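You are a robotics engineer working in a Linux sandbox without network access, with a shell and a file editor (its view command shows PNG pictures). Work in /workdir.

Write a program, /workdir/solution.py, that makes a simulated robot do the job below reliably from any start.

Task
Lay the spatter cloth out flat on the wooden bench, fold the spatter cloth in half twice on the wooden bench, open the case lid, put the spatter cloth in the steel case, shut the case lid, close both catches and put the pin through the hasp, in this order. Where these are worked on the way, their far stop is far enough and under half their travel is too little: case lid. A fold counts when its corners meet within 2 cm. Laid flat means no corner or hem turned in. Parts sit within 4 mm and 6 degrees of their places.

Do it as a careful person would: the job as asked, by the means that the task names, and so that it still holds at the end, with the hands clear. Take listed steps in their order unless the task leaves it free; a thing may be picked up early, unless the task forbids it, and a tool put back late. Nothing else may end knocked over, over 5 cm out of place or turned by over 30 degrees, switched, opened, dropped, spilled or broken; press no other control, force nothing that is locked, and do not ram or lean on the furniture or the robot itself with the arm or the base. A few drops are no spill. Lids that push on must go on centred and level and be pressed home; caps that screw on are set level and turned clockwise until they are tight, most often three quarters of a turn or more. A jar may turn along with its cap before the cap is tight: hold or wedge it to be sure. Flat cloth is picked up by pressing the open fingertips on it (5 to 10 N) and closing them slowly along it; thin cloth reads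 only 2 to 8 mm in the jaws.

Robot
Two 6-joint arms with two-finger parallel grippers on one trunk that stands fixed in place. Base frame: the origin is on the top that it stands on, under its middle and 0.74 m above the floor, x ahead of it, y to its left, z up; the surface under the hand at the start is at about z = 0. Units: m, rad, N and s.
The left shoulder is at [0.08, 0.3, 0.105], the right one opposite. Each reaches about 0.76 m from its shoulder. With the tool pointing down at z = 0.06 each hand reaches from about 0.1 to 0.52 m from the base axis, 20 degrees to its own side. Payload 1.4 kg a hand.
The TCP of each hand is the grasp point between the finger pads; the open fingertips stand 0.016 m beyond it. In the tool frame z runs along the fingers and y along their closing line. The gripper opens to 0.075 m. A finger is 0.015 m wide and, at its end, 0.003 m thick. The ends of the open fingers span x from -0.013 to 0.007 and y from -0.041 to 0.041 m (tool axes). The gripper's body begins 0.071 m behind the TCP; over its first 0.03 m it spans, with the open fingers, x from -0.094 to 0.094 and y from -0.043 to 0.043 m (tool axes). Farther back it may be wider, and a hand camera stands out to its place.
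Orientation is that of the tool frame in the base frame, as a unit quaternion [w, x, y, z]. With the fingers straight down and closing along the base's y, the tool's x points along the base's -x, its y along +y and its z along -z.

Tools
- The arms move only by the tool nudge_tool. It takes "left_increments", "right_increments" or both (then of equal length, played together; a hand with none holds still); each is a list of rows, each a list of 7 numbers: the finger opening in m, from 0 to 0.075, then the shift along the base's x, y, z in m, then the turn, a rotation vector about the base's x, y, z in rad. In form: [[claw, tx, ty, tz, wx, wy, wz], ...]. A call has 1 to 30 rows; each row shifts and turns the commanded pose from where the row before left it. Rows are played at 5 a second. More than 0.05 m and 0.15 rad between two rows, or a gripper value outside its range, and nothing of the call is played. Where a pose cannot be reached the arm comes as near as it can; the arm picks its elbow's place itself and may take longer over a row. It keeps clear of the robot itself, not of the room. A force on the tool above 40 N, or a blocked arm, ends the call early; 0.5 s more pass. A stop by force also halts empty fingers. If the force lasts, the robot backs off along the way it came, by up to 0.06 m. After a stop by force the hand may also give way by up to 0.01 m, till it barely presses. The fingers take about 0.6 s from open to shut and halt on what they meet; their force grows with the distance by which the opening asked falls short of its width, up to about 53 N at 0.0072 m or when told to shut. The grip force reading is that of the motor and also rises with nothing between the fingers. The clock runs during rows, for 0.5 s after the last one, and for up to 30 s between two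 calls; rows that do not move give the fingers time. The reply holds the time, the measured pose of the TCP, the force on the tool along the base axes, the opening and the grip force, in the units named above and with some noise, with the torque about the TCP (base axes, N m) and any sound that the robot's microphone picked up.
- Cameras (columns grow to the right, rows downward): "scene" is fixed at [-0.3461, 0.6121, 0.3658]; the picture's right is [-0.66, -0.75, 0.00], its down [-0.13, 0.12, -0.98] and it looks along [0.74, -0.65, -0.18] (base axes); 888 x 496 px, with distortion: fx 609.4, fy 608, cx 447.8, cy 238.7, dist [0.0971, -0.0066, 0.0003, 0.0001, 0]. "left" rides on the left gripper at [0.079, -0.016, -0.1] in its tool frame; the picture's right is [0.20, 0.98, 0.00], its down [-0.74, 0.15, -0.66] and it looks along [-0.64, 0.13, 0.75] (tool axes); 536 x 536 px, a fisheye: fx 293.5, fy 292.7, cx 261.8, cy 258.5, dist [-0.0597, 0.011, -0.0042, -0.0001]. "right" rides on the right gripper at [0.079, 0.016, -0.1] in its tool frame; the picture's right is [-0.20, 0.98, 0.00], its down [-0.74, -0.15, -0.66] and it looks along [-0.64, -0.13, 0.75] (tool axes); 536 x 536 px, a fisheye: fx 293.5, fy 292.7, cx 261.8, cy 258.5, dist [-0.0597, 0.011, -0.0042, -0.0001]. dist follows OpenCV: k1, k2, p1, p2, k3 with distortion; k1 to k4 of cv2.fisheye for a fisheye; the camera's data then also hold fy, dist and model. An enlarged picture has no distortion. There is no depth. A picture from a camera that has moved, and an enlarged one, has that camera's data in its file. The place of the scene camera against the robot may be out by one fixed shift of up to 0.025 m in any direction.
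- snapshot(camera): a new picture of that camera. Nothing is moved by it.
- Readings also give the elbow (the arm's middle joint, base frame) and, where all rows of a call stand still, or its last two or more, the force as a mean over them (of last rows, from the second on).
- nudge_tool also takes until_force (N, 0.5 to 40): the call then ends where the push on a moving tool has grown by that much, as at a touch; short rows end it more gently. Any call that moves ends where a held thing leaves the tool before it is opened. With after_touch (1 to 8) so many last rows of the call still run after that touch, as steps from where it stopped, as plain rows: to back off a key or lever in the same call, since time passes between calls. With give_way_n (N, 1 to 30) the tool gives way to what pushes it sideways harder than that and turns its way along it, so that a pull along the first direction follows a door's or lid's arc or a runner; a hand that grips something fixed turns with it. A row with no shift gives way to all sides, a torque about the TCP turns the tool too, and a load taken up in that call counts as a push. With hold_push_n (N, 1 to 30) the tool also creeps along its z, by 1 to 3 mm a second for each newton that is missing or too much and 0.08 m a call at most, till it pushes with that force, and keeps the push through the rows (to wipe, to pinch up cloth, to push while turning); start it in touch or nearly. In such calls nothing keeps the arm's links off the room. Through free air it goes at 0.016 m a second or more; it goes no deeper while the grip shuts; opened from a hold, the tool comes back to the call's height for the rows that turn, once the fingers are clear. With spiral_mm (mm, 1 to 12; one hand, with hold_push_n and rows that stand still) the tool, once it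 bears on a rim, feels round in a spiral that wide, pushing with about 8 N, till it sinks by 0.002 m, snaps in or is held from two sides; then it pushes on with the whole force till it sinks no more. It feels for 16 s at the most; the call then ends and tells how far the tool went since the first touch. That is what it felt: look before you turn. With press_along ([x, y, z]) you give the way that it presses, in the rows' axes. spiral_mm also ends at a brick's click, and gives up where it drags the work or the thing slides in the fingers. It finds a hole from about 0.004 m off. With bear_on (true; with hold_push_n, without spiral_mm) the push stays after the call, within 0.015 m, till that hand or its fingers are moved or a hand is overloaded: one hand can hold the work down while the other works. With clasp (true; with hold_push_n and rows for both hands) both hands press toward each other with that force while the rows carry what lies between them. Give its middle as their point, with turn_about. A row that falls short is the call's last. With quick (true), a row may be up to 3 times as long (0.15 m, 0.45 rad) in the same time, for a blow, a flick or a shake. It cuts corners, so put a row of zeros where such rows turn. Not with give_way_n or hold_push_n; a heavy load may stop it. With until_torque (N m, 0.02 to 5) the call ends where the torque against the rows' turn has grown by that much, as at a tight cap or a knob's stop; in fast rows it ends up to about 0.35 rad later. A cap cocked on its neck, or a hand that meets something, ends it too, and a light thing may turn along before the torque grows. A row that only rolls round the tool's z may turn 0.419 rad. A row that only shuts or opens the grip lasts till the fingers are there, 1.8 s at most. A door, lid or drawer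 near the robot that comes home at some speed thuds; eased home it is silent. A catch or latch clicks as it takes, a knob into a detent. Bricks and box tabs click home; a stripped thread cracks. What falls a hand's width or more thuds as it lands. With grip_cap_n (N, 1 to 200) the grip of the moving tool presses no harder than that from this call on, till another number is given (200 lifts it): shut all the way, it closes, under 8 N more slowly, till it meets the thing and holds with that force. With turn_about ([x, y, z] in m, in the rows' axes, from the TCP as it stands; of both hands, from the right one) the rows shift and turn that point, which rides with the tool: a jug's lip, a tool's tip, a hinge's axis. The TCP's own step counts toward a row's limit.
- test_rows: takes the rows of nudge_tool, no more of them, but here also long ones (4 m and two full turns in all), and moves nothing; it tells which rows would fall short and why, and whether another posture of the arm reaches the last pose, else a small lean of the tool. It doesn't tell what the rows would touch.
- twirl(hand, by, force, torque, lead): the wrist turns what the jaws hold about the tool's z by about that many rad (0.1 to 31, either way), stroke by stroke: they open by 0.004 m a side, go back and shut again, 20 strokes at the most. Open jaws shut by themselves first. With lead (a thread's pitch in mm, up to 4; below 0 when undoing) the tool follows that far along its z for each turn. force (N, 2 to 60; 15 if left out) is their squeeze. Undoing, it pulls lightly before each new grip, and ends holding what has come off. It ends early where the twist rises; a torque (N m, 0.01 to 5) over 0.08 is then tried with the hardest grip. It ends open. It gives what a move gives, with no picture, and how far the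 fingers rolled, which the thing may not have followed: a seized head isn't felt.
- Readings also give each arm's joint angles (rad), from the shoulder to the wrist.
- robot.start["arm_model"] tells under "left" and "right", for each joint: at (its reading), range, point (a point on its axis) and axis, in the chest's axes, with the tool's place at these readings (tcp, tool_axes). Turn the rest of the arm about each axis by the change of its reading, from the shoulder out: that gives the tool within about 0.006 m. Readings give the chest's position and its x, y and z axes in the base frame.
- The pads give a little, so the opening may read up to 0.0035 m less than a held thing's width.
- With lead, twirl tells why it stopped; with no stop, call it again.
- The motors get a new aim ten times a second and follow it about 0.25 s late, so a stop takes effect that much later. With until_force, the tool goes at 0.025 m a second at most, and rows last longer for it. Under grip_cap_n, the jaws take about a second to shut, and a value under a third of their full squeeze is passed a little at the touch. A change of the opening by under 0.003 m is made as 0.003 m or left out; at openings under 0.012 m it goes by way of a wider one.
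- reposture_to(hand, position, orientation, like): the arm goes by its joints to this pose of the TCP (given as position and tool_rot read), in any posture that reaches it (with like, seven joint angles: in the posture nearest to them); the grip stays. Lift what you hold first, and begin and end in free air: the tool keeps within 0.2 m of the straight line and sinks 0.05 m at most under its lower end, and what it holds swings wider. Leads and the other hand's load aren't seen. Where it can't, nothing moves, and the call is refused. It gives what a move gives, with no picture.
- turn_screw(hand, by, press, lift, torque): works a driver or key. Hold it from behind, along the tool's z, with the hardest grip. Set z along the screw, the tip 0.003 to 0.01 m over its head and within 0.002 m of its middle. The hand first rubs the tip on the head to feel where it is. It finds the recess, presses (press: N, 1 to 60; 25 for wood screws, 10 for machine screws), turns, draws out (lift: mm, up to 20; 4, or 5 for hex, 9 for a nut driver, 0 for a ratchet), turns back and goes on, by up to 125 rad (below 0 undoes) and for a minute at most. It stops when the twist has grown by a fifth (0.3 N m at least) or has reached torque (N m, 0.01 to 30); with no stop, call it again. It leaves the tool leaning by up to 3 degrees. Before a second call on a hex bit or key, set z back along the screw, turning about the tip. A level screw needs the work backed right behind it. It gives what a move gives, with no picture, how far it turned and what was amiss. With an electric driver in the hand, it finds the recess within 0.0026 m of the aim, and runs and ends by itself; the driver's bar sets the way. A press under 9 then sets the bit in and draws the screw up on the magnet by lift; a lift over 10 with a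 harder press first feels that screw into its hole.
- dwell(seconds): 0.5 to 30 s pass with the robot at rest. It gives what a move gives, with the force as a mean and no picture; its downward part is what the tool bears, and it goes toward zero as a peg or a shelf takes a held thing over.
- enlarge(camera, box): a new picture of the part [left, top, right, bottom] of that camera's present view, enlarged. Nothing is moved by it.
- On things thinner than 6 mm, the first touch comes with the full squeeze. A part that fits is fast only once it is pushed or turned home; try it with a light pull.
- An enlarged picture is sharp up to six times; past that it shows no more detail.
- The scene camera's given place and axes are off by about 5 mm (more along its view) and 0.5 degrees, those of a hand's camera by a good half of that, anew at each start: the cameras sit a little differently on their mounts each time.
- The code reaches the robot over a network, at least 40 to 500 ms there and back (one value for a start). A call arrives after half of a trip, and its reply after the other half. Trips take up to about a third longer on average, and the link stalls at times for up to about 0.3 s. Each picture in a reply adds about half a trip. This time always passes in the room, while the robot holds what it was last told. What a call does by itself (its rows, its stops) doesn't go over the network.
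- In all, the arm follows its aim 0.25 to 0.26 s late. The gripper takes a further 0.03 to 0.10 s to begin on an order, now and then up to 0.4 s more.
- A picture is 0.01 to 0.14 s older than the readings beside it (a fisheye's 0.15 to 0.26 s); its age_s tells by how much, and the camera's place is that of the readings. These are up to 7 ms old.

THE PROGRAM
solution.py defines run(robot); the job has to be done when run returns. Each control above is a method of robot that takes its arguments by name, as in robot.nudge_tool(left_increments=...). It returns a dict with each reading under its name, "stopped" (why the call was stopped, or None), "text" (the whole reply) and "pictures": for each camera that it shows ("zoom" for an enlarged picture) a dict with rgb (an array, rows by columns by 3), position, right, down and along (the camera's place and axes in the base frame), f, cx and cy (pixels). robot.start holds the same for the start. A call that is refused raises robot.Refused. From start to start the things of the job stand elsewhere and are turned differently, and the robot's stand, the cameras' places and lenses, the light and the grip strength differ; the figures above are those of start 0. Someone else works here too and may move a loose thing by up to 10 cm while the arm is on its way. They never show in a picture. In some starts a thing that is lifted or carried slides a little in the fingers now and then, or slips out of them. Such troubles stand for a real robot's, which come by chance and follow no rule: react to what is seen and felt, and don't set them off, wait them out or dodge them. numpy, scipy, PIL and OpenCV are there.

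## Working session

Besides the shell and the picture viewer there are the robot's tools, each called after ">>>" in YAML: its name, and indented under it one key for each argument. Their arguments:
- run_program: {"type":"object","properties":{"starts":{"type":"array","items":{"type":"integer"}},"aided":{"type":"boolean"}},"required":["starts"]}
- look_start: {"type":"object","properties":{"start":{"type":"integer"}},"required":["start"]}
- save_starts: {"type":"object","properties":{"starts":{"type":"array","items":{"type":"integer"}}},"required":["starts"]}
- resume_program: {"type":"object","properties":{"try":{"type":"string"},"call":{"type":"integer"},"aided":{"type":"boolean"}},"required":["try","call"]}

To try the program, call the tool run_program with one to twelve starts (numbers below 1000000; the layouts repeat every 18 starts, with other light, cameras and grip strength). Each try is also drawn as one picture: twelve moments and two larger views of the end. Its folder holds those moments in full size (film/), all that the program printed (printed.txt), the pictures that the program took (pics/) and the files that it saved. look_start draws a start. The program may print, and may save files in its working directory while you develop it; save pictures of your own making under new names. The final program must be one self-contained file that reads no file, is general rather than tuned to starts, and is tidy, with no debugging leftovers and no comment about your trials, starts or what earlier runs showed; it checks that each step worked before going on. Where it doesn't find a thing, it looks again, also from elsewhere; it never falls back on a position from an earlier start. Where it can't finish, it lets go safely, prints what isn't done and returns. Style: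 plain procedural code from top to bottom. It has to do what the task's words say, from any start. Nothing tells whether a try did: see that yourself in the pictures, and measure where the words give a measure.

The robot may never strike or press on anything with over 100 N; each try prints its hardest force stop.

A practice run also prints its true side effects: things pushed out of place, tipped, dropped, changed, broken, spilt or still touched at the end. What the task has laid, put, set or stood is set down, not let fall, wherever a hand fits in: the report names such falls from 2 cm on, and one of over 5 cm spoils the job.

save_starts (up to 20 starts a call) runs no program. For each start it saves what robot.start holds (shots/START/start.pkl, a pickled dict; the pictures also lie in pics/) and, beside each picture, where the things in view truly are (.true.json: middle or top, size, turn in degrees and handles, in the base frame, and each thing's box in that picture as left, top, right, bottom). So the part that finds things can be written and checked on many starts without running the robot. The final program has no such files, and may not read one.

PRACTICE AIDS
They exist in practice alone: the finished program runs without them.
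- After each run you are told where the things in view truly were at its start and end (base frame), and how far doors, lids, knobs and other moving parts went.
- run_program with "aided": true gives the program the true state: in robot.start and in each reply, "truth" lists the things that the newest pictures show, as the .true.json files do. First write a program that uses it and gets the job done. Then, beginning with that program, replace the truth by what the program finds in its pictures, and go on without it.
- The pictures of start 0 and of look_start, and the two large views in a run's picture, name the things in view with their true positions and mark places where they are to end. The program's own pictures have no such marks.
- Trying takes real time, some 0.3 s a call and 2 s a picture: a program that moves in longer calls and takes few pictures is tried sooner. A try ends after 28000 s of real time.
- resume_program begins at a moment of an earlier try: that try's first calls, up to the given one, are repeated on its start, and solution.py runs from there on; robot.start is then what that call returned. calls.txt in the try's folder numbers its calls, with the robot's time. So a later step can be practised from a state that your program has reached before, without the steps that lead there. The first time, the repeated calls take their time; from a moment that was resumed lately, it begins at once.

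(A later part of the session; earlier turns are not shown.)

View /workdir/dev/a.png

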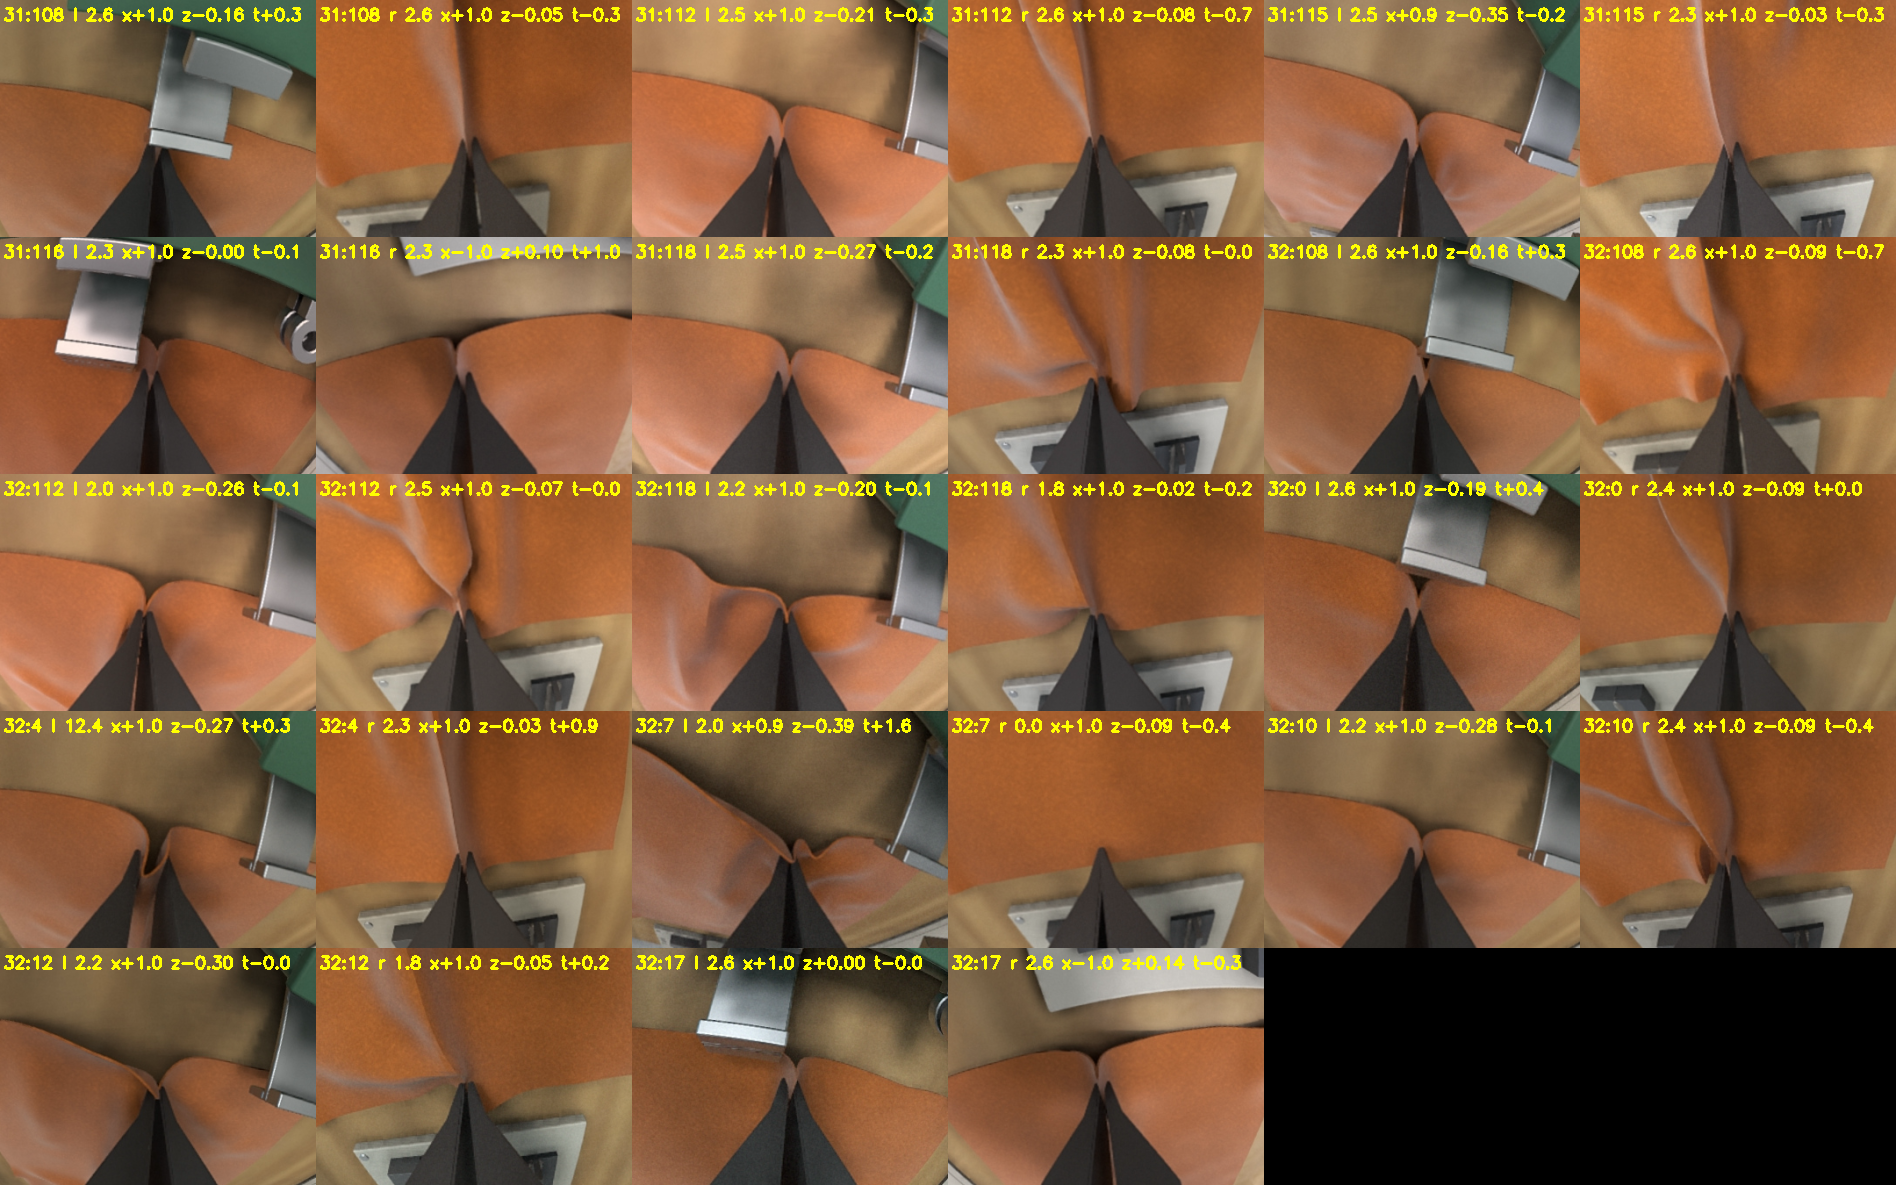

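```bash
cd /workdir && cat src/a_geom.py | sed -n 1,110p; cat /tmp/g.py; cat /tmp/s5.py; cat dev/fake.py
```

```text
"""Lay the spatter cloth flat, fold it twice, shut it in the steel case, close the catches and pin the hasp."""
import itertools
from types import SimpleNamespace

import cv2
import numpy as np
from scipy.ndimage import label, map_coordinates
from scipy.optimize import least_squares
from scipy.spatial.transform import Rotation

# ---------------------------------------------------------------- the arms

SIDE = {"left": 1.0, "right": -1.0}
OTHER = {"left": "right", "right": "left"}
JOINT_LOW = np.array([-2.5, -1.536, 0.4, -1.536, -1.536, -2.059])
JOINT_HIGH = np.array([2.5, 2.059, 3.054, 1.536, 1.536, 2.059])
DOWN = np.diag([-1.0, 1.0, -1.0])
UP = np.array([0.0, 0.0, 1.0])
TIP = np.array([0.003, 0.0, 0.016])  # between the fingertips, in tool axes
OPEN = 0.075

S = SimpleNamespace()  # what the program knows of the robot and the bench


class Failed(Exception):
    """A step could not be done."""


def unit(v):
    v = np.asarray(v, float)
    return v / (np.linalg.norm(v, axis=-1, keepdims=True) + 1e-12)


def size(v):
    return np.linalg.norm(v, axis=-1)


def turn(axis, angle):
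    """Rotation matrices about the x, y or z axis (0, 1, 2)."""
    angle = np.asarray(angle, float)
    i, j = (axis + 1) % 3, (axis + 2) % 3
    R = np.zeros(angle.shape + (3, 3))
    R[..., axis, axis] = 1
    R[..., i, i] = R[..., j, j] = np.cos(angle)
    R[..., j, i] = np.sin(angle)
    R[..., i, j] = -np.sin(angle)
    return R


def spin(vector):
    return Rotation.from_rotvec(vector).as_matrix()


def arm_base(hand):
    return np.array([0.06, 0.3 * SIDE[hand], 0.105])


def links(hand, q):
    """Origin and axes of the upper arm, the forearm, the wrist and the tool at joint angles q."""
    q = np.moveaxis(np.asarray(q, float), -1, 0)
    post = turn(2, q[0])
    upper = post @ turn(1, q[1])
    fore = upper @ turn(1, q[2])
    wrist = fore @ turn(1, q[3])
    tool = wrist @ turn(0, q[4]) @ turn(2, q[5])
    shoulder = arm_base(hand) + post @ [0.02, 0, 0]
    elbow = shoulder + upper @ [0, 0, 0.264]
    swivel = elbow + fore @ [-0.06, 0, 0.245] + wrist @ [0, 0, 0.074]
    return (shoulder, upper), (elbow, fore), (swivel, wrist), (swivel + tool @ [0.044, 0, 0.1663], tool)


def forward(hand, q):
    return links(hand, q)[3]


def inverse(hand, p, R):
    """Joint angles for TCP poses; NaN where the arm is too short."""
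    w = p - R @ [0.044, 0, 0.1663] - arm_base(hand)
    post = np.arctan2(w[..., 1], w[..., 0])
    M = turn(2, -post) @ R
    pitch = (np.arctan2(M[..., 0, 2], M[..., 2, 2]) + 1) % (2 * np.pi) - 1
    out = size(w[..., :2]) - 0.02 - 0.074 * np.sin(pitch)
    up = w[..., 2] - 0.074 * np.cos(pitch)
    a, b = 0.264, np.hypot(0.06, 0.245)
    cosine = (out ** 2 + up ** 2 - a ** 2 - b ** 2) / (2 * a * b)
    bend = np.arccos(np.where(abs(cosine) > 1, np.nan, cosine))
    lift = np.arctan2(out, up) - np.arctan2(b * np.sin(bend), a + b * np.cos(bend))
    elbow = bend + np.arctan2(0.06, 0.245)
    swing = -np.arcsin(np.clip(M[..., 1, 2], -1, 1))
    return np.stack([post, lift, elbow, pitch - lift - elbow, swing, np.arctan2(M[..., 1, 0], M[..., 1, 1])], -1)


def joint_room(q):
    """How far the tightest joint is from its limit, or the wrist from over the base; negative out of reach."""
    pitch = np.cumsum(q[..., 1:4], -1)
    out = 0.02 + np.sin(pitch) @ [0.264, 0.245, 0.074] - 0.06 * np.cos(pitch[..., 1])
    return np.nan_to_num(np.minimum(np.minimum(q - JOINT_LOW, JOINT_HIGH - q).min(-1), 4 * (out - 0.05)), nan=-1.0)


def read_joints(reply, hand):
    j, s = reply[hand + "_joint angles"], -SIDE[hand]
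    return np.array([s * j[0], j[1], j[3], j[4], s * (j[5] - np.pi / 2), s * j[6]])


def true_tool(hand, q, errors):
    """The true TCP pose at readings q. errors: joint offsets, base shift, camera shift and turn, base tilt."""
    p, R = forward(hand, q + errors[:6])
    tilt = spin([*errors[15:], 0])
    return (p - arm_base(hand)) @ tilt.T + arm_base(hand) + errors[6:9], tilt @ R

exec(open('/workdir/dev/fake.py').read().split("if __name__")[0])
exec(compile(open('/workdir/solution.py').read(),'/workdir/solution.py','exec')); os.chdir('/tmp')
import re
cal=pickle.load(open('/workdir/dev/cal2.pkl','rb'))
for n in map(int,sys.argv[2:]):
    TXT.clear(); f=Fake(n); f.truth.append(dict(name='steel case',top=[*CS[n],0],yaw=0)); D.case0=None; robot=Proxy(f); begin(robot); D.start=n
    S.case=S.bench=np.array([*CS[n],0.]); S.errors={h:np.array(cal[n if n in cal else 0][h]) for h in SIDE}
    for h in SIDE: park(h)
    S.near={h:near_edge(h) for h in SIDE}
    t=time.time()
    try: exec(open(sys.argv[1]).read())
    except Exception: traceback.print_exc()
    print(n,'sim',round(f.t),'cpu',round(time.time()-t))
    for l in TXT:
        if '    ' not in l[:32] and not re.search('view|span|pinched|corner_near|bottom|STATE|pin\\?',l): print(re.sub(r'^\[[^]]*\]','',l)[:150])
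def holds(h): return True
def fakemask(x0,x1,y0,y1):
    m=np.zeros((len(MAP_X),len(MAP_Y)),np.uint8); m[np.ix_((MAP_X>x0)&(MAP_X<x1),(MAP_Y>y0)&(MAP_Y<y1))]=1; return m
x1=min(out_from_robot(.44),.11)
true_corners=lambda:at_bench(np.array([x1-.3,x1,x1,x1-.3]),np.array([-.18,-.18,-.483,-.483]))
print(ridge1(.06,.6,.016)); park('left')
x0=min(out_from_robot(.445),.105)-.21
true_corners=lambda:at_bench(np.array([x0+.15]*4),np.array([-.18,-.18,-.483,-.483]))
for k in 'BD': note('K',k); ridge2(k,False,[],fakemask(x0,x0+.15,-.483,-.18))
x0=out_from_robot(.26)
true_corners=lambda:at_bench(np.array([x0+.15]*4),np.array([-.33]*4))
note('REGRIP'); regrip('edge',False,[],fakemask(x0,x0+.15,-.48,-.33),None)
# kinematic stand-in, to catch plain mistakes before a real run
exec(open('/workdir/dev/al2.py').read())
class Fake:
    class Refused(Exception): pass
    def __init__(s,n):
        s.start=startpkl(n); s.q={h:read_joints(s.start,h) for h in SIDE}; s.g={h:.075 for h in SIDE}; s.t=0; s.C=np.array(CS[n%18]); s.path=[]
        s.truth=[dict(name='spatter cloth',own_corners=[[*(s.C+k),.001] for k in eval(os.environ.get('CORNERS','((-.12,-.2),(.05,-.25),(.0,-.39),(-.12,-.47))'))],lies_open=.9,top_z=.002)]; s.truth+=[dict(name='case lid',now=0),dict(name='locking pin',centre=[0,0,0],yaw=0)]; s.start['truth']=s.truth; s.pin=(np.array([.133,.05,.0075]),level(np.array(1.0))); s.w={h:.002 for h in SIDE}
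    def rep(s):
        r=dict(clock=s.t,stopped=None,text='')
        for h in SIDE:
            q=s.q[h]; k=-SIDE[h]; r[h+'_joint angles']=[k*q[0],q[1],0,q[2],q[3],k*q[4]+np.pi/2,k*q[5]]; r[h+'_force']=[0,0,0]; r[h+'_moment']=[0,0,0]; r[h+'_grip_width']=max(s.g[h],0.012 if D.start in (0,10,12,13) else 0.002); r[h+'_grip_force']=0
        return r
    def nudge_tool(s,**kw):
        for h in SIDE:
            rows=kw.get(h+'_increments',[]); p,R=forward(h,s.q[h]); assert len(rows)<=30
            for r in rows:
                assert size(np.array(r[1:4]))<=(.15 if kw.get('quick') else .05) and size(np.array(r[4:]))<=.15 and 0<=r[0]<=.075,r
                p=p+r[1:4]; R=spin(r[4:])@R; q=inverse(h,p,R)
                if joint_room(q)<0: print('LIMIT',h,q,p)
                if not np.isnan(q).any(): s.q[h]=q
                pt,Rt=true_tool(h,s.q[h],S.errors[h])
                if r[0]==0 and s.g[h]>0: s.att=(h,(s.pin[0]-pt)@Rt,s.pin[1]@Rt) if size(pt-s.pin[0])<.025 else None
                if r[0]==0 and getattr(s,'att',None) and s.att[0]==h: s.pin=(pt+Rt@s.att[1],Rt@s.att[2])
                s.g[h]=r[0]; s.path.append((h,q))
        s.t+=0.8+0.2*max(len(kw.get(h+'_increments',[])) for h in SIDE)
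        return s.rep()
    def dwell(s,seconds): s.t+=seconds; return s.rep()
    def enlarge(s,camera,box): return dict(pictures={'zoom':s.snapshot(camera)['pictures'][camera]})
    def snapshot(s,camera):
        v=dict(s.start['pictures'][camera])
        if camera=='scene': return dict(pictures={camera:v})
        v['eye'],v['axes']=true_camera(camera,s.q[camera],S.errors[camera] if D.start is not None else np.zeros(17))
        uv=np.stack(np.meshgrid(np.arange(536),np.arange(536)),-1); im=np.zeros((536,536,3),np.uint8)+np.uint8([190,150,100])
        pr=forward('right',s.q['right'])[0]; pl=forward('left',s.q['left'])[0]; C=np.r_[s.C,0]
        if pr[2]>.45: polys=[pr+np.array([[0,0,0],[.08,0,-.27],[.01,.02,-.39]]),pr+np.array([[0,0,0],[-.03,.07,-.27],[.01,.02,-.39]])]
        elif s.g['left']==0 and s.g['right']>0 and pl[2]<.1: polys=[np.array([pl*[1,1,0],pl*[1,1,0]+[0,-.38,0],pl*[1,1,0]+[-.2,-.19,0]])]; s.stage=1
        elif getattr(s,'stage',0): polys=[np.array([[x,C[1]+y,0] for x,y in ((.28,-.192),(.28,-.492),(.41,-.492),(.41,-.192))])]
        else: polys=[C+np.array([[x,y,0] for x,y in ((.05,-.38),(-.02,-.2),(-.15,-.26),(-.1,-.44))])]
        for P in polys: cv2.fillPoly(im,[(project(v,through([*P,P[0]],20))*16).astype(np.int32)],[200,110,55],shift=4)
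        for z in np.linspace(0,.054,14): im[(abs(on_plane(v,uv,z)[...,:2]-s.C)<.112).all(-1)]=[50,100,70]
        hd,w=s.pin; n=np.cross(UP,w)
        for a,b,r,col in ((0,.041,.003,[150,150,155]),(-.009,.009,.0075,[220,160,30])): cv2.fillPoly(im,[(project(v,[hd+a*w+r*n,hd+b*w+r*n,hd+b*w-r*n,hd+a*w-r*n])*16).astype(np.int32)],col,shift=4)
        v['rgb']=cv2.GaussianBlur(im,(0,0),0.7)
        return dict(pictures={camera:v},truth=s.truth)
if __name__=='__main__':
    exec(compile(open('/workdir/solution.py').read(),'/workdir/solution.py','exec')); os.chdir('/tmp'); fingertip_pixels=lambda v:[]
    for n in sys.argv[1:]:
        TXT.clear(); f=Fake(int(n)); t=time.time(); run(f); print(n,'sim',round(f.t),'cpu',round(time.time()-t),[l for l in TXT if '    ' not in l[:32] and 'view' not in l][-6:])
```

```bash
cd /workdir && wc -l src/*.py && cat src/x17.py
```

```text
   169 src/a_geom.py
   117 src/b_calib.py
   358 src/c_move.py
   162 src/d_hold.py
    85 src/dev.py
   225 src/e_see.py
   324 src/f_flat.py
   186 src/g_fold.py
   350 src/h_case.py
    11 src/x15.py
    73 src/x16.py
    92 src/x17.py
    25 src/z_main.py
  2177 total


LIMIT = 520
_is_flat = is_flat
def is_flat(mask):
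    _is_flat(mask); return D.truth['spatter cloth']['lies_open'] >= .955
def shots(hands):
    for h in hands: look(h)
def drape(places, way, L, far, lean, z, side=False):
    hands = list(places)
    draw(places, way, [(0, L + .02)], .003, step=.015)
    shots(hands[-1:]); note('hang z', true_corners()[:, 2], *(tip_pose(h)[0][2] for h in hands))
    if side:
        try: look_over('left', square(tip_pose('right')[0] - .07 * UP, .1), distance=.28, from_side=True); park('left')
        except Failed: pass
    draw(places, way, [(.02, L + .004), (.05, L - .012), (.085, L - .038)], .01, step=.012); shots(hands[-1:])
    S.held.update({h: spin(lean * np.cross(UP, way)) @ S.held[h] for h in hands})
    draw(places, way, [(.135, L - .08), (.175, .03), (far, z)], .003, step=.012); shots(hands[-1:])
    note('release', *(tip_pose(h)[1][:, 2] for h in hands))
    fingers(hands, [.012, .022, .022, .022]); shots(hands[-1:])
    carry({h: [tip_pose(h)[0] + .04 * lean * way + .03 * UP, tip_pose(h)[0] + .05 * lean * way + .08 * UP] for h in hands}, .012)
def ridge1(opening, lean, z, inset=.016):
    c = true_box(); ends = {'left': (c[0] + c[3]) / 2, 'right': (c[1] + c[2]) / 2}; way = into_cloth(ends)
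    points = {h: e - SIDE[h] * inset * np.cross(UP, way) + .003 * way for h, e in ends.items()}
    x, y, _ = in_bench(points['right'])
    if x < TRAY_X + .04 and y < TRAY_Y + .02: points['right'] = points['right'] + (TRAY_Y + .02 - y) * np.cross(UP, way)
    axes, cost = stances(points, dict.fromkeys(SIDE, heading(way)), opening, 0)
    note('ridge1', opening, lean, z, cost)
    for h in ('right', 'left'): hover(h, points[h], axes[h], opening)
    if not pinch(points): let_go(SIDE); return False
    span = size(points['left'] - points['right']) + .003; L = CLOTH / 2 - opening / 2 + .006
    mid = (points['left'] + points['right']) / 2; out = span / 2 * np.cross(UP, way)
    carry({h: [mid + SIDE[h] * out + z * UP for z in (.08, L + .025)] for h in SIDE}, .015)
    turn_held(SIDE, S.bench[2] - heading(way))
    drape(abreast(min(out_from_robot(.445), .105), LANE, 0, span), -away(), L, .19, lean, z)
    return True
def close_on(p, R, opening, z):
    go('right', p + .04 * UP, R, grip=opening); go('right', p + (z + .003) * UP); settle({'right': p + z * UP}); shots(['right'])
    fingers(['right'], list(np.arange(0, opening - .003, .005)[::-1]) + [0, 0]); S.held['right'] = tip_pose('right')[1]; shots(['right']); note('closed', width('right'))
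def lift_clear():
    fingers(['right'], [.012, .025, .04, .04]); shots(['right']); shift(['right'], .035 * UP)
def lay_packet(p, way, L, far, upright):
    lay_way = level(S.bench[2] - np.pi / 2)
    carry({'right': [p + .07 * UP]}, .012); shots(['right'])
    carry({'right': [p + (L + .025) * UP]}, .012)
    turn_held(['right'], heading(lay_way) - heading(way))
    drape({'right': at_bench(out_from_robot(.335), -.22)}, lay_way, L, far, *((0, .008) if upright else (.6, .016)), side=True)
def ridge2(kind, upright, views, mask):
    c = true_corners() * [1, 1, 0]; y = in_bench(c)[:, 1]
    l, r = c[y > y.mean()].mean(0), c[y < y.mean()].mean(0); way = unit(r - l); inward = np.cross(way, UP); M = (l + r) / 2
    g = M + np.arange(.1, .2, .001)[:, None] * inward; q = in_bench(g); ij = ((q[:, :2] - [MAP_X[0], MAP_Y[0]]) / CELL).round().astype(int)
    O = g[mask[ij[:, 0], ij[:, 1]].sum() - 1]; note('strip', size(r - l), size(O - M), in_bench(O))
    lean = dict(A=0, B=.5, C=.5, D=.5)[kind]; bias = .004 * way
    p = O - .008 * inward + bias; R, cost = stance('right', p, heading(way), .075); note('gather', cost, R[:, 2])
    hover('right', p, R, .075); pinch({'right': p})
    if kind == 'D':
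        lay_way = level(S.bench[2] - np.pi / 2); place = {'right': at_bench(out_from_robot(.335), -.21)}
        carry({'right': [p + .06 * UP]}, .012); shots(['right'])
        carry({'right': [p - .04 * inward + .12 * UP, p - .08 * inward + .21 * UP]}, .012); shots(['right'])
        draw(place, lay_way, [(0, .205)], .004); note('hang z', true_corners()[:, 2])
        try: look_over('left', square(tip_pose('right')[0] - .1 * UP, .1), distance=.3, from_side=True); park('left')
        except Failed: pass
        draw(place, lay_way, [(.02, .185), (.06, .165), (.12, .12), (.18, .065), (.235, .025), (.26, .016)], .004, step=.012); shots(['right'])
        let_go(['right'], .03); return
    go('right', p + .008 * UP)
    for share in dict(A=[.55], B=[.62], C=[.4, .72])[kind]:
        lift_clear(); c = true_corners().mean(0) * [1, 1, 0]
        p = O + share * (M - O); p = p + share * ((c - p) @ way) * way + bias
        R = stance('right', p + .006 * UP, heading(way), .045, toward=-np.sin(lean) * inward)[0]; note('lean', R[:, 2]); close_on(p, R, .045, .0075)
    lay_packet(p, way, .135, .245, upright)
def regrip(kind, upright, views, mask, last):
    box = bundle(mask)[0]; M = true_corners().mean(0); k = np.argmax(size(box - M)); O = box[k]; N = box[(k + 1) % 4]
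    way = np.cross(unit(N - O), UP); mid = (O + N) / 2 * [1, 1, 0]
    if kind == 'light':
        p = last * [1, 1, 0]; R = stance('right', p, heading(way), .04)[0]; hover('right', p, R, .04); close_on(p, R, .04, .004)
    else:
        bite = dict(edge=.022, scoop=.03)[kind]; p = mid - (bite - GAP) / 2 * way
        R, cost = stance('right', p, heading(-way), bite + GAP, .1); hover('right', p, R, bite + GAP); pinch({'right': p}, -way * (kind == 'scoop'), 5)
    if not holds('right'): let_go(['right']); return
    lay_packet(p, way, .138, .205, upright)
def main(robot):
    global LIMIT
    dev_start(robot); LIMIT = 340
    lay_flat(); LIMIT = 520
    n = {108: 0, 112: 1, 115: 2, 116: 3, 118: 4, 0: 5, 4: 6, 7: 7, 10: 8, 8: 9, 12: 10}.get(D.start, 11)
    if not ridge1(*((.06, .6, .016), (.05, .6, .016), (.06, .35, .022))[n % 3]): return
    views, mask = survey(lane_middle()); state('fold1')
    kind, again = 'ABCD'[n % 4], ('light', 'edge', 'scoop')[n // 4]; upright = again == 'light' and kind != 'D'; note('KIND', kind, again)
    ridge2(kind, upright, views, mask); last = tip_pose('right')[0]
    views, mask = survey(lane_middle()); state('fold2')
    regrip(again if kind != 'D' else 'edge', False, views, mask, last)
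    views, mask = survey(lane_middle()); state('again')
```

```bash
cd /workdir && cat src/d_hold.py src/dev.py dev/mk.py
```

```text
# ---------------------------------------------------------------- taking and carrying

HOVER = 0.06
RELEASE = 0.029  # from this height the pinched pleat springs open as it lands


def heading(v):
    return np.arctan2(v[..., 1], v[..., 0])


def level(angle):
    """The level unit vector with this heading."""
    return np.stack([np.cos(angle), np.sin(angle), 0 * angle], -1)


def wrap(angle, period=2 * np.pi):
    return (angle + period / 2) % period - period / 2


def strain(hand, q, grip, want=0.015, **room):
    """A cost that is nil where the arm has room in its joints and round it, and passes 1 where it has too little."""
    return (np.maximum(0.16 - joint_room(q), 0) / 0.09) ** 4 + (
        np.maximum(want - clearance(hand, q, grip, **room), 0) / (want - 0.004)) ** 4


def stance(hand, point, closing, grip, tilt=0.0, toward=(0, 0, 0), **room):
    """The best tool axes for a pinch at a point along the heading `closing`, and their cost.

    The fingertips are level, or by `tilt` the one ahead is higher. If they can, they point down and so far `toward`."""
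    yaw, lean = (a.ravel() for a in np.meshgrid(closing + np.radians(np.arange(0, 360, 5)), np.arange(-0.75, 0.8, 0.05)))
    R = hand_axes(yaw, lean)
    cost = size(R[..., 2] * [1, 1, 0] - toward) ** 2 + 8 * wrap(yaw + np.pi / 2 - closing, np.pi) ** 2
    R, cost = spin(tilt * level(closing - np.pi / 2)) @ R[cost < 2], cost[cost < 2]
    for rise in (0, HOVER):
        q = joints_at(hand, point + rise * UP, R)
        cost = cost + strain(hand, q, grip, **room) + 0.015 * np.nan_to_num((q[:, 4:] ** 2).sum(1))
    return R[np.argmin(cost)], cost.min()


def stances(points, closings, grip, tilt):
    """The tool axes for hands that pinch at the same time and keep clear of each other, and the greater cost."""
    axes, costs, other = {}, {}, False
    for hand in ("left", "right", "left"):
        across = points[OTHER[hand]] - points[hand]
        toward = unit(across) * max(0, 6 * (0.205 - size(across)))
        axes[hand], costs[hand] = stance(hand, points[hand], closings[hand], grip, tilt, toward, other=other)
        other = joints_at(hand, points[hand] + HOVER / 2 * UP, axes[hand])
    return axes, max(costs.values())


def hover(hand, point, R, opening):
    if not travel(hand, joints_at(hand, point + HOVER * UP, R), grip=opening):
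        raise Failed(f"the {hand} arm was kept from its place")


def bear_down(points, push):
    """From above them, set the fingertips on these points and press."""
    follow({hand: line(hand, point + 0.012 * UP) for hand, point in points.items()}, 0.02)
    settle({hand: point + 0.009 * UP for hand, point in points.items()}, 0.002)
    shift(points, -0.012 * UP)
    play({hand: [[S.grip[hand], 0, 0, 0, 0, 0, 0]] * 5 for hand in points}, hold_push_n=push, press_along=[0, 0, -1])


def pinch(points, scoop=0 * UP, push=7):
    """From above it, press the open fingertips on the cloth and close them along it. True if cloth is then held.

    With `scoop`, the way into the cloth, the finger ahead stays and the other brings it the top layer alone."""
    bear_down(points, push)
    for hand in points: look(hand)  # dev
    for _ in range(3):
        steps = np.arange(0, max(map(width, points)) - 0.003, 0.004)[::-1]
        rows = [[opening, *(0.002 * scoop), 0, 0, 0] for opening in steps] + [[0] * 7]
        if not play(dict.fromkeys(points, rows), hold_push_n=push, press_along=[0, 0, -1]):
            break
    S.held.update({hand: tip_pose(hand)[1] for hand in points})
    ease(points, 0.015)
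    for hand in points: look(hand); note("pinched", hand, width(hand))  # dev
    return all(map(holds, points))


def holds(hand):
    return width(hand) > 0.00025


def ease(hands, height=0.012):
    """Take the push off the bench."""
    aims = {hand: tip_pose(hand)[0] * [1, 1, 0] + height * UP for hand in hands}
    shift(hands, (0.012 + height) * UP)
    settle(aims, 0.006)


def plan_carry(hand, route, beside):
    """Joint readings that take the fingertips along a route, the jaws kept square to the cloth as the arm allows."""
    start, R = tip_pose(hand)
    points = through([start, *route], 6)
    turning = Rotation.from_matrix(S.held[hand] @ R.T).as_rotvec()
    wishes = spin(np.linspace(0, 1, len(points))[:, None] * turning) @ R
    path = [joints(hand)]
    for k, (point, wish) in enumerate(zip(points[1:], wishes[1:]), 1):
        hem, other = np.cross(wish[:, 1], UP), beside is not None and beside[k]
        for spread in (0.4, 0.12, 0.03):
            tries = spin(np.linspace(0, spread, 120)[:, None] * S.random.normal(size=(120, 3))) @ R
            q = joints_at(hand, point, tries)
            cost = 0.6 * angle_between(tries, wish) ** 2 + 2 * size(hem @ (tries - wish)) ** 2 + 0.2 * size(q - path[-1]) ** 2
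            best = np.argmin(np.nan_to_num(cost + strain(hand, q, 0, 0.02, other=other), nan=1e9))
            R = tries[best]
        path.append(q[best])


def carry(routes, step=0.02, **options):
    """Take the hands along their routes, turning them to the axes in S.held."""
    paths = {}
    for hand in ("left", "right", "left") if len(routes) > 1 else routes:
        paths[hand] = plan_carry(hand, routes[hand], paths.get(OTHER[hand]))
    for hand, path in paths.items():  # dev
        note("carry", hand, "room", joint_room(path).min(), "clear", clearance(hand, path, 0, other=paths.get(OTHER[hand], False)).min(), "jump", abs(np.diff(path, axis=0)).max(), "z", forward(hand, path[-1])[1][:, 2].round(2), "y", forward(hand, path[-1])[1][:, 1].round(2))  # dev
    return follow({hand: through(path, 4) for hand, path in paths.items()}, step, **options)


def turn_held(hands, angle):
    S.held.update({hand: turn(2, wrap(angle)) @ S.held[hand] for hand in hands})


def between_hands():
    return tip_pose("right")[0] - tip_pose("left")[0]


def abreast(x, y, z, span):
    """Places for the two hands side by side about a point of the bench's frame."""
    return {hand: at_bench(x, y + SIDE[hand] * span / 2, z) for hand in SIDE}


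def stretch(most):
    """Move the hands apart till the cloth between them is taut. Returns how far apart they then are."""
    way = unit(between_hands())
    while size(between_hands()) < most:
        stopped = play({hand: [[0, *(-0.003 * SIDE[hand] * way), 0, 0, 0], [0] * 7, [0] * 7] for hand in SIDE})
        pull = np.subtract(S.reply["left_force"], S.reply["right_force"]) @ way / 2
        note("span", size(between_hands()), "pull", pull)  # dev
        if stopped or pull > 3:
            break
    return size(between_hands())


def let_go(hands, opening=0.06):
    """Open the fingers where they are and lift them clear."""
    fingers(hands, [0.012, opening / 2, opening, opening])
    carry({hand: [tip_pose(hand)[0] + 0.07 * UP] for hand in hands})


def put_down():
    """Lower what the hands hold till it rests on something, and let go of it."""
    for hand in SIDE:
        if S.grip[hand] == 0 and holds(hand):
            shift([hand], -max(tip_pose(hand)[0][2] - 0.02, 0.001) * UP, 0.02, until_force=8)
    for hand in SIDE:
        fingers([hand], [max(S.grip[hand], 0.04)] * 2, grip_cap_n=200)
        if tip_pose(hand)[0][2] < 0.15:
            shift([hand], 0.07 * UP)


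import pickle, time, traceback, collections
LOG = []; TXT = []; D = SimpleNamespace(calls=0, t0=time.time(), truth={}, start=None, case0=None)
def fmt(x):
    if isinstance(x, (np.ndarray, list, tuple)):
        try: return str(np.round(np.array(x, float), 4).tolist()).replace(' ', '')
        except Exception: return str(x)
    return f'{x:.4g}' if isinstance(x, (float, np.floating)) else str(x)
def note(*a):
    TXT.append(f'[{D.calls} t={S.reply["clock"]:.0f} w={time.time()-D.t0:.0f}] ' + ' '.join(map(fmt, a)))
def keep_view(view):
    v = dict(view); v['png'] = cv2.imencode('.jpg', v.pop('rgb'), [cv2.IMWRITE_JPEG_QUALITY, 97, cv2.IMWRITE_JPEG_SAMPLING_FACTOR, cv2.IMWRITE_JPEG_SAMPLING_FACTOR_444])[1]; v['call'] = D.calls; v['truth'] = dict(D.truth); v['case'] = S.case
    v['where'] = [f.name for f in traceback.extract_stack()[-7:-2] if f.name[0] != '<']; v['errors'] = S.errors[view['hand']] if view.get('hand') in SIDE else None
    LOG.append(v)
    t = D.truth['spatter cloth']
    note('  view', len(LOG) - 1, view.get('hand'), '/'.join(v['where'][-3:]), in_bench(true_corners()).round(3), t['lies_open'], t['top_z'])
BLANK = dict(now=-1, centre=[0, 0, 0], yaw=0, own_corners=np.zeros((4, 3)), lies_open=-1, top_z=-1)
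def take_truth(r):
    for t in (r.get('truth') or [])[::-1]:
        if t['name'] == 'steel case':
            k = [k for k in t if k.startswith('top') and np.size(t[k]) == 3]
            if not k: continue
            t = dict(t, centre=t[k[0]])
        D.truth[t['name']] = {**BLANK, **t}
    if D.case0 is None and D.truth['steel case'] is not BLANK: D.case0 = np.array(D.truth['steel case']['centre']) * [1, 1, 0]
class Proxy:
    def __init__(self, robot):
        self.r = robot; self.start = robot.start; self.Refused = robot.Refused
        D.truth = {k: BLANK for k in ('spatter cloth', 'steel case', 'case lid', 'locking pin')}; take_truth(robot.start)
    def __getattr__(self, name):
        def call(**kw):
            if S.reply['clock'] > LIMIT and not getattr(D, 'over', 0): D.over = 1; raise RuntimeError('time')
            r = getattr(self.r, name)(**kw); D.calls += 1; take_truth(r)
            if 'left_position' in r:
                S.reply = r
                where = '/'.join(f.name for f in traceback.extract_stack()[-6:-1] if f.name not in ('play', 'follow', 'run', 'main', '<module>'))
                extra = [l for l in r['text'].split('\n') if l and not l.startswith(('left', 'right', 'chest', 'clock'))]
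                for h in SIDE:
                    if h + '_increments' in kw or kw.get('hand') == h or name == 'dwell':
                        note('   ', where, h[0], len(kw.get(h + '_increments', [])), 'tip', in_bench(tip_pose(h)[0]), 'F', r[h + '_force'], 'w', r[h + '_grip_width'], r[h + '_grip_force'], r['stopped'] or '', *extra)
            return r
        return call
def dump():
    pickle.dump(dict(views=LOG, state={k: v for k, v in vars(S).items() if k not in ('robot', 'reply', 'random')}, start=D.start, case0=D.case0), open('log.pkl', 'wb'))
    open('log.txt', 'w').write('\n'.join(TXT) + '\n')
def scene(tag=''):
    v = dict(S.robot.snapshot(camera='scene')['pictures']['scene']); keep_view(v)
main, LIMIT = run, 1250
def run(robot):
    robot = Proxy(robot)
    try: main(robot)
    except Exception:
        TXT.append(traceback.format_exc()); print(traceback.format_exc()[-200:])
    finally: dump()
def in_truth(p):
    return at_bench(*(np.array(p, float) - (0 if D.case0 is None else D.case0)).T)
def true_corners():
    return in_truth(D.truth['spatter cloth']['own_corners'])
def state(tag):
    T=D.truth['spatter cloth']; c=in_bench(true_corners())
    note('STATE',tag,T['lies_open'],T['top_z'],c.round(3),'pairs mm',[round(1000*size(c[i]-c[j])) for i,j in ((0,1),(3,2),(0,3),(1,2),(0,2),(1,3))]); LOG[-1]['tag']=str(tag)
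def truth_of(p):
    d=size((true_corners()-p)[:,:2]); return f'c{d.argmin()}:{1000*d.min():.0f}'
def dev_resume(robot, keep_case=False):
    import zlib, base64
    begin(robot)
    robot.start=dict(robot.start,pictures={h:robot.snapshot(camera=h)['pictures'][h] for h in SIDE})
    saved=pickle.loads(zlib.decompress(base64.b64decode(SAVED)))
    D.start=min(saved,key=lambda s:min(size(np.array(saved[s]['q'])-joints(h)).min() for h in SIDE))
    vars(S).update(saved[D.start]['state']); D.case0=saved[D.start]['case0']; S.lid_open=False
    if not keep_case: S.case=S.bench
    S.grip={h:(width(h) if width(h)>.01 else 0) for h in SIDE}; note('resumed',D.start,time.time()%10000)
def dev_start(robot):
    import zlib, base64
    begin(robot); saved=pickle.loads(zlib.decompress(base64.b64decode(SAVED)))
    far=lambda s:size(np.array(saved[s]['scene'])-robot.start['pictures']['scene']['position'])
    D.start=min(saved,key=far)
    if far(D.start)>1e-4: D.start=-1; find_case()
    else:
        st=saved[D.start]['state']; S.errors=st['errors']; S.case=S.bench=st['bench']; D.case0=saved[D.start]['case0']
        for hand in SIDE: shift([hand], [-0.08, 0, 0.02]); park(hand)
    note('start',D.start); S.near={hand:near_edge(hand) for hand in SIDE}; clear_lane()
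def true_box():
    c=true_corners()*[1,1,0]; return c[np.argsort((heading(c-c.mean(0))-S.bench[2]-np.pi/2)%(2*np.pi))]
# mk.py [experiment [RUN]] : dev build (with the saved states of that run, for resumes) ; mk.py final : the plain program
import sys,pickle,glob,re,zlib,base64
src=''.join(open(f).read() for f in sorted(glob.glob('/workdir/src/[a-z]_*.py')))
if sys.argv[1:]==['final']:
    src=''.join(l for l in src.splitlines(True) if not l.rstrip().endswith('# dev'))
else:
    src+=open('/workdir/src/dev.py').read()
    if len(sys.argv)>1: src+=open(f'/workdir/src/{sys.argv[1]}.py').read()
    saved={}
    for run in sys.argv[2:]:
        for d in glob.glob(f'/workdir/runs/{int(run):03d}_*'):
            L=pickle.load(open(d+'/log.pkl','rb')); s=int(re.search(r'start(\d+)',d).group(1))
            v=[v for v in L['views'] if v.get('model')=='fisheye']
            sc=[u['position'] for u in L['views'] if not u.get('hand')]
            if 'case0' not in L:
                import numpy as np
                L['case0']=np.array({0:(.37,.095),3:(.37,.045),4:(.42,.095),6:(.42,.095),10:(.42,.095),7:(.42,.045),12:(.42,.045),8:(.32,.145),16:(.32,.145),9:(.37,.095),13:(.37,.145),17:(.32,.195)}.get(s%18,(.32,.095))+(0,)); L['state']=dict(errors=L['state']['errors'],bench=L['state']['case'])
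            if v: saved[s]=dict(scene=sc[0] if sc else saved.get(s,{}).get('scene',[9,9,9]),state=L['state'],case0=L['case0'],q=[u['q'].round(4).tolist() for u in v]+saved.get(s,{}).get('q',[]))
    if saved: src+=f"\nSAVED={base64.b64encode(zlib.compress(pickle.dumps(saved)))!r}\n"
open('/workdir/solution.py','w').write(src)
```

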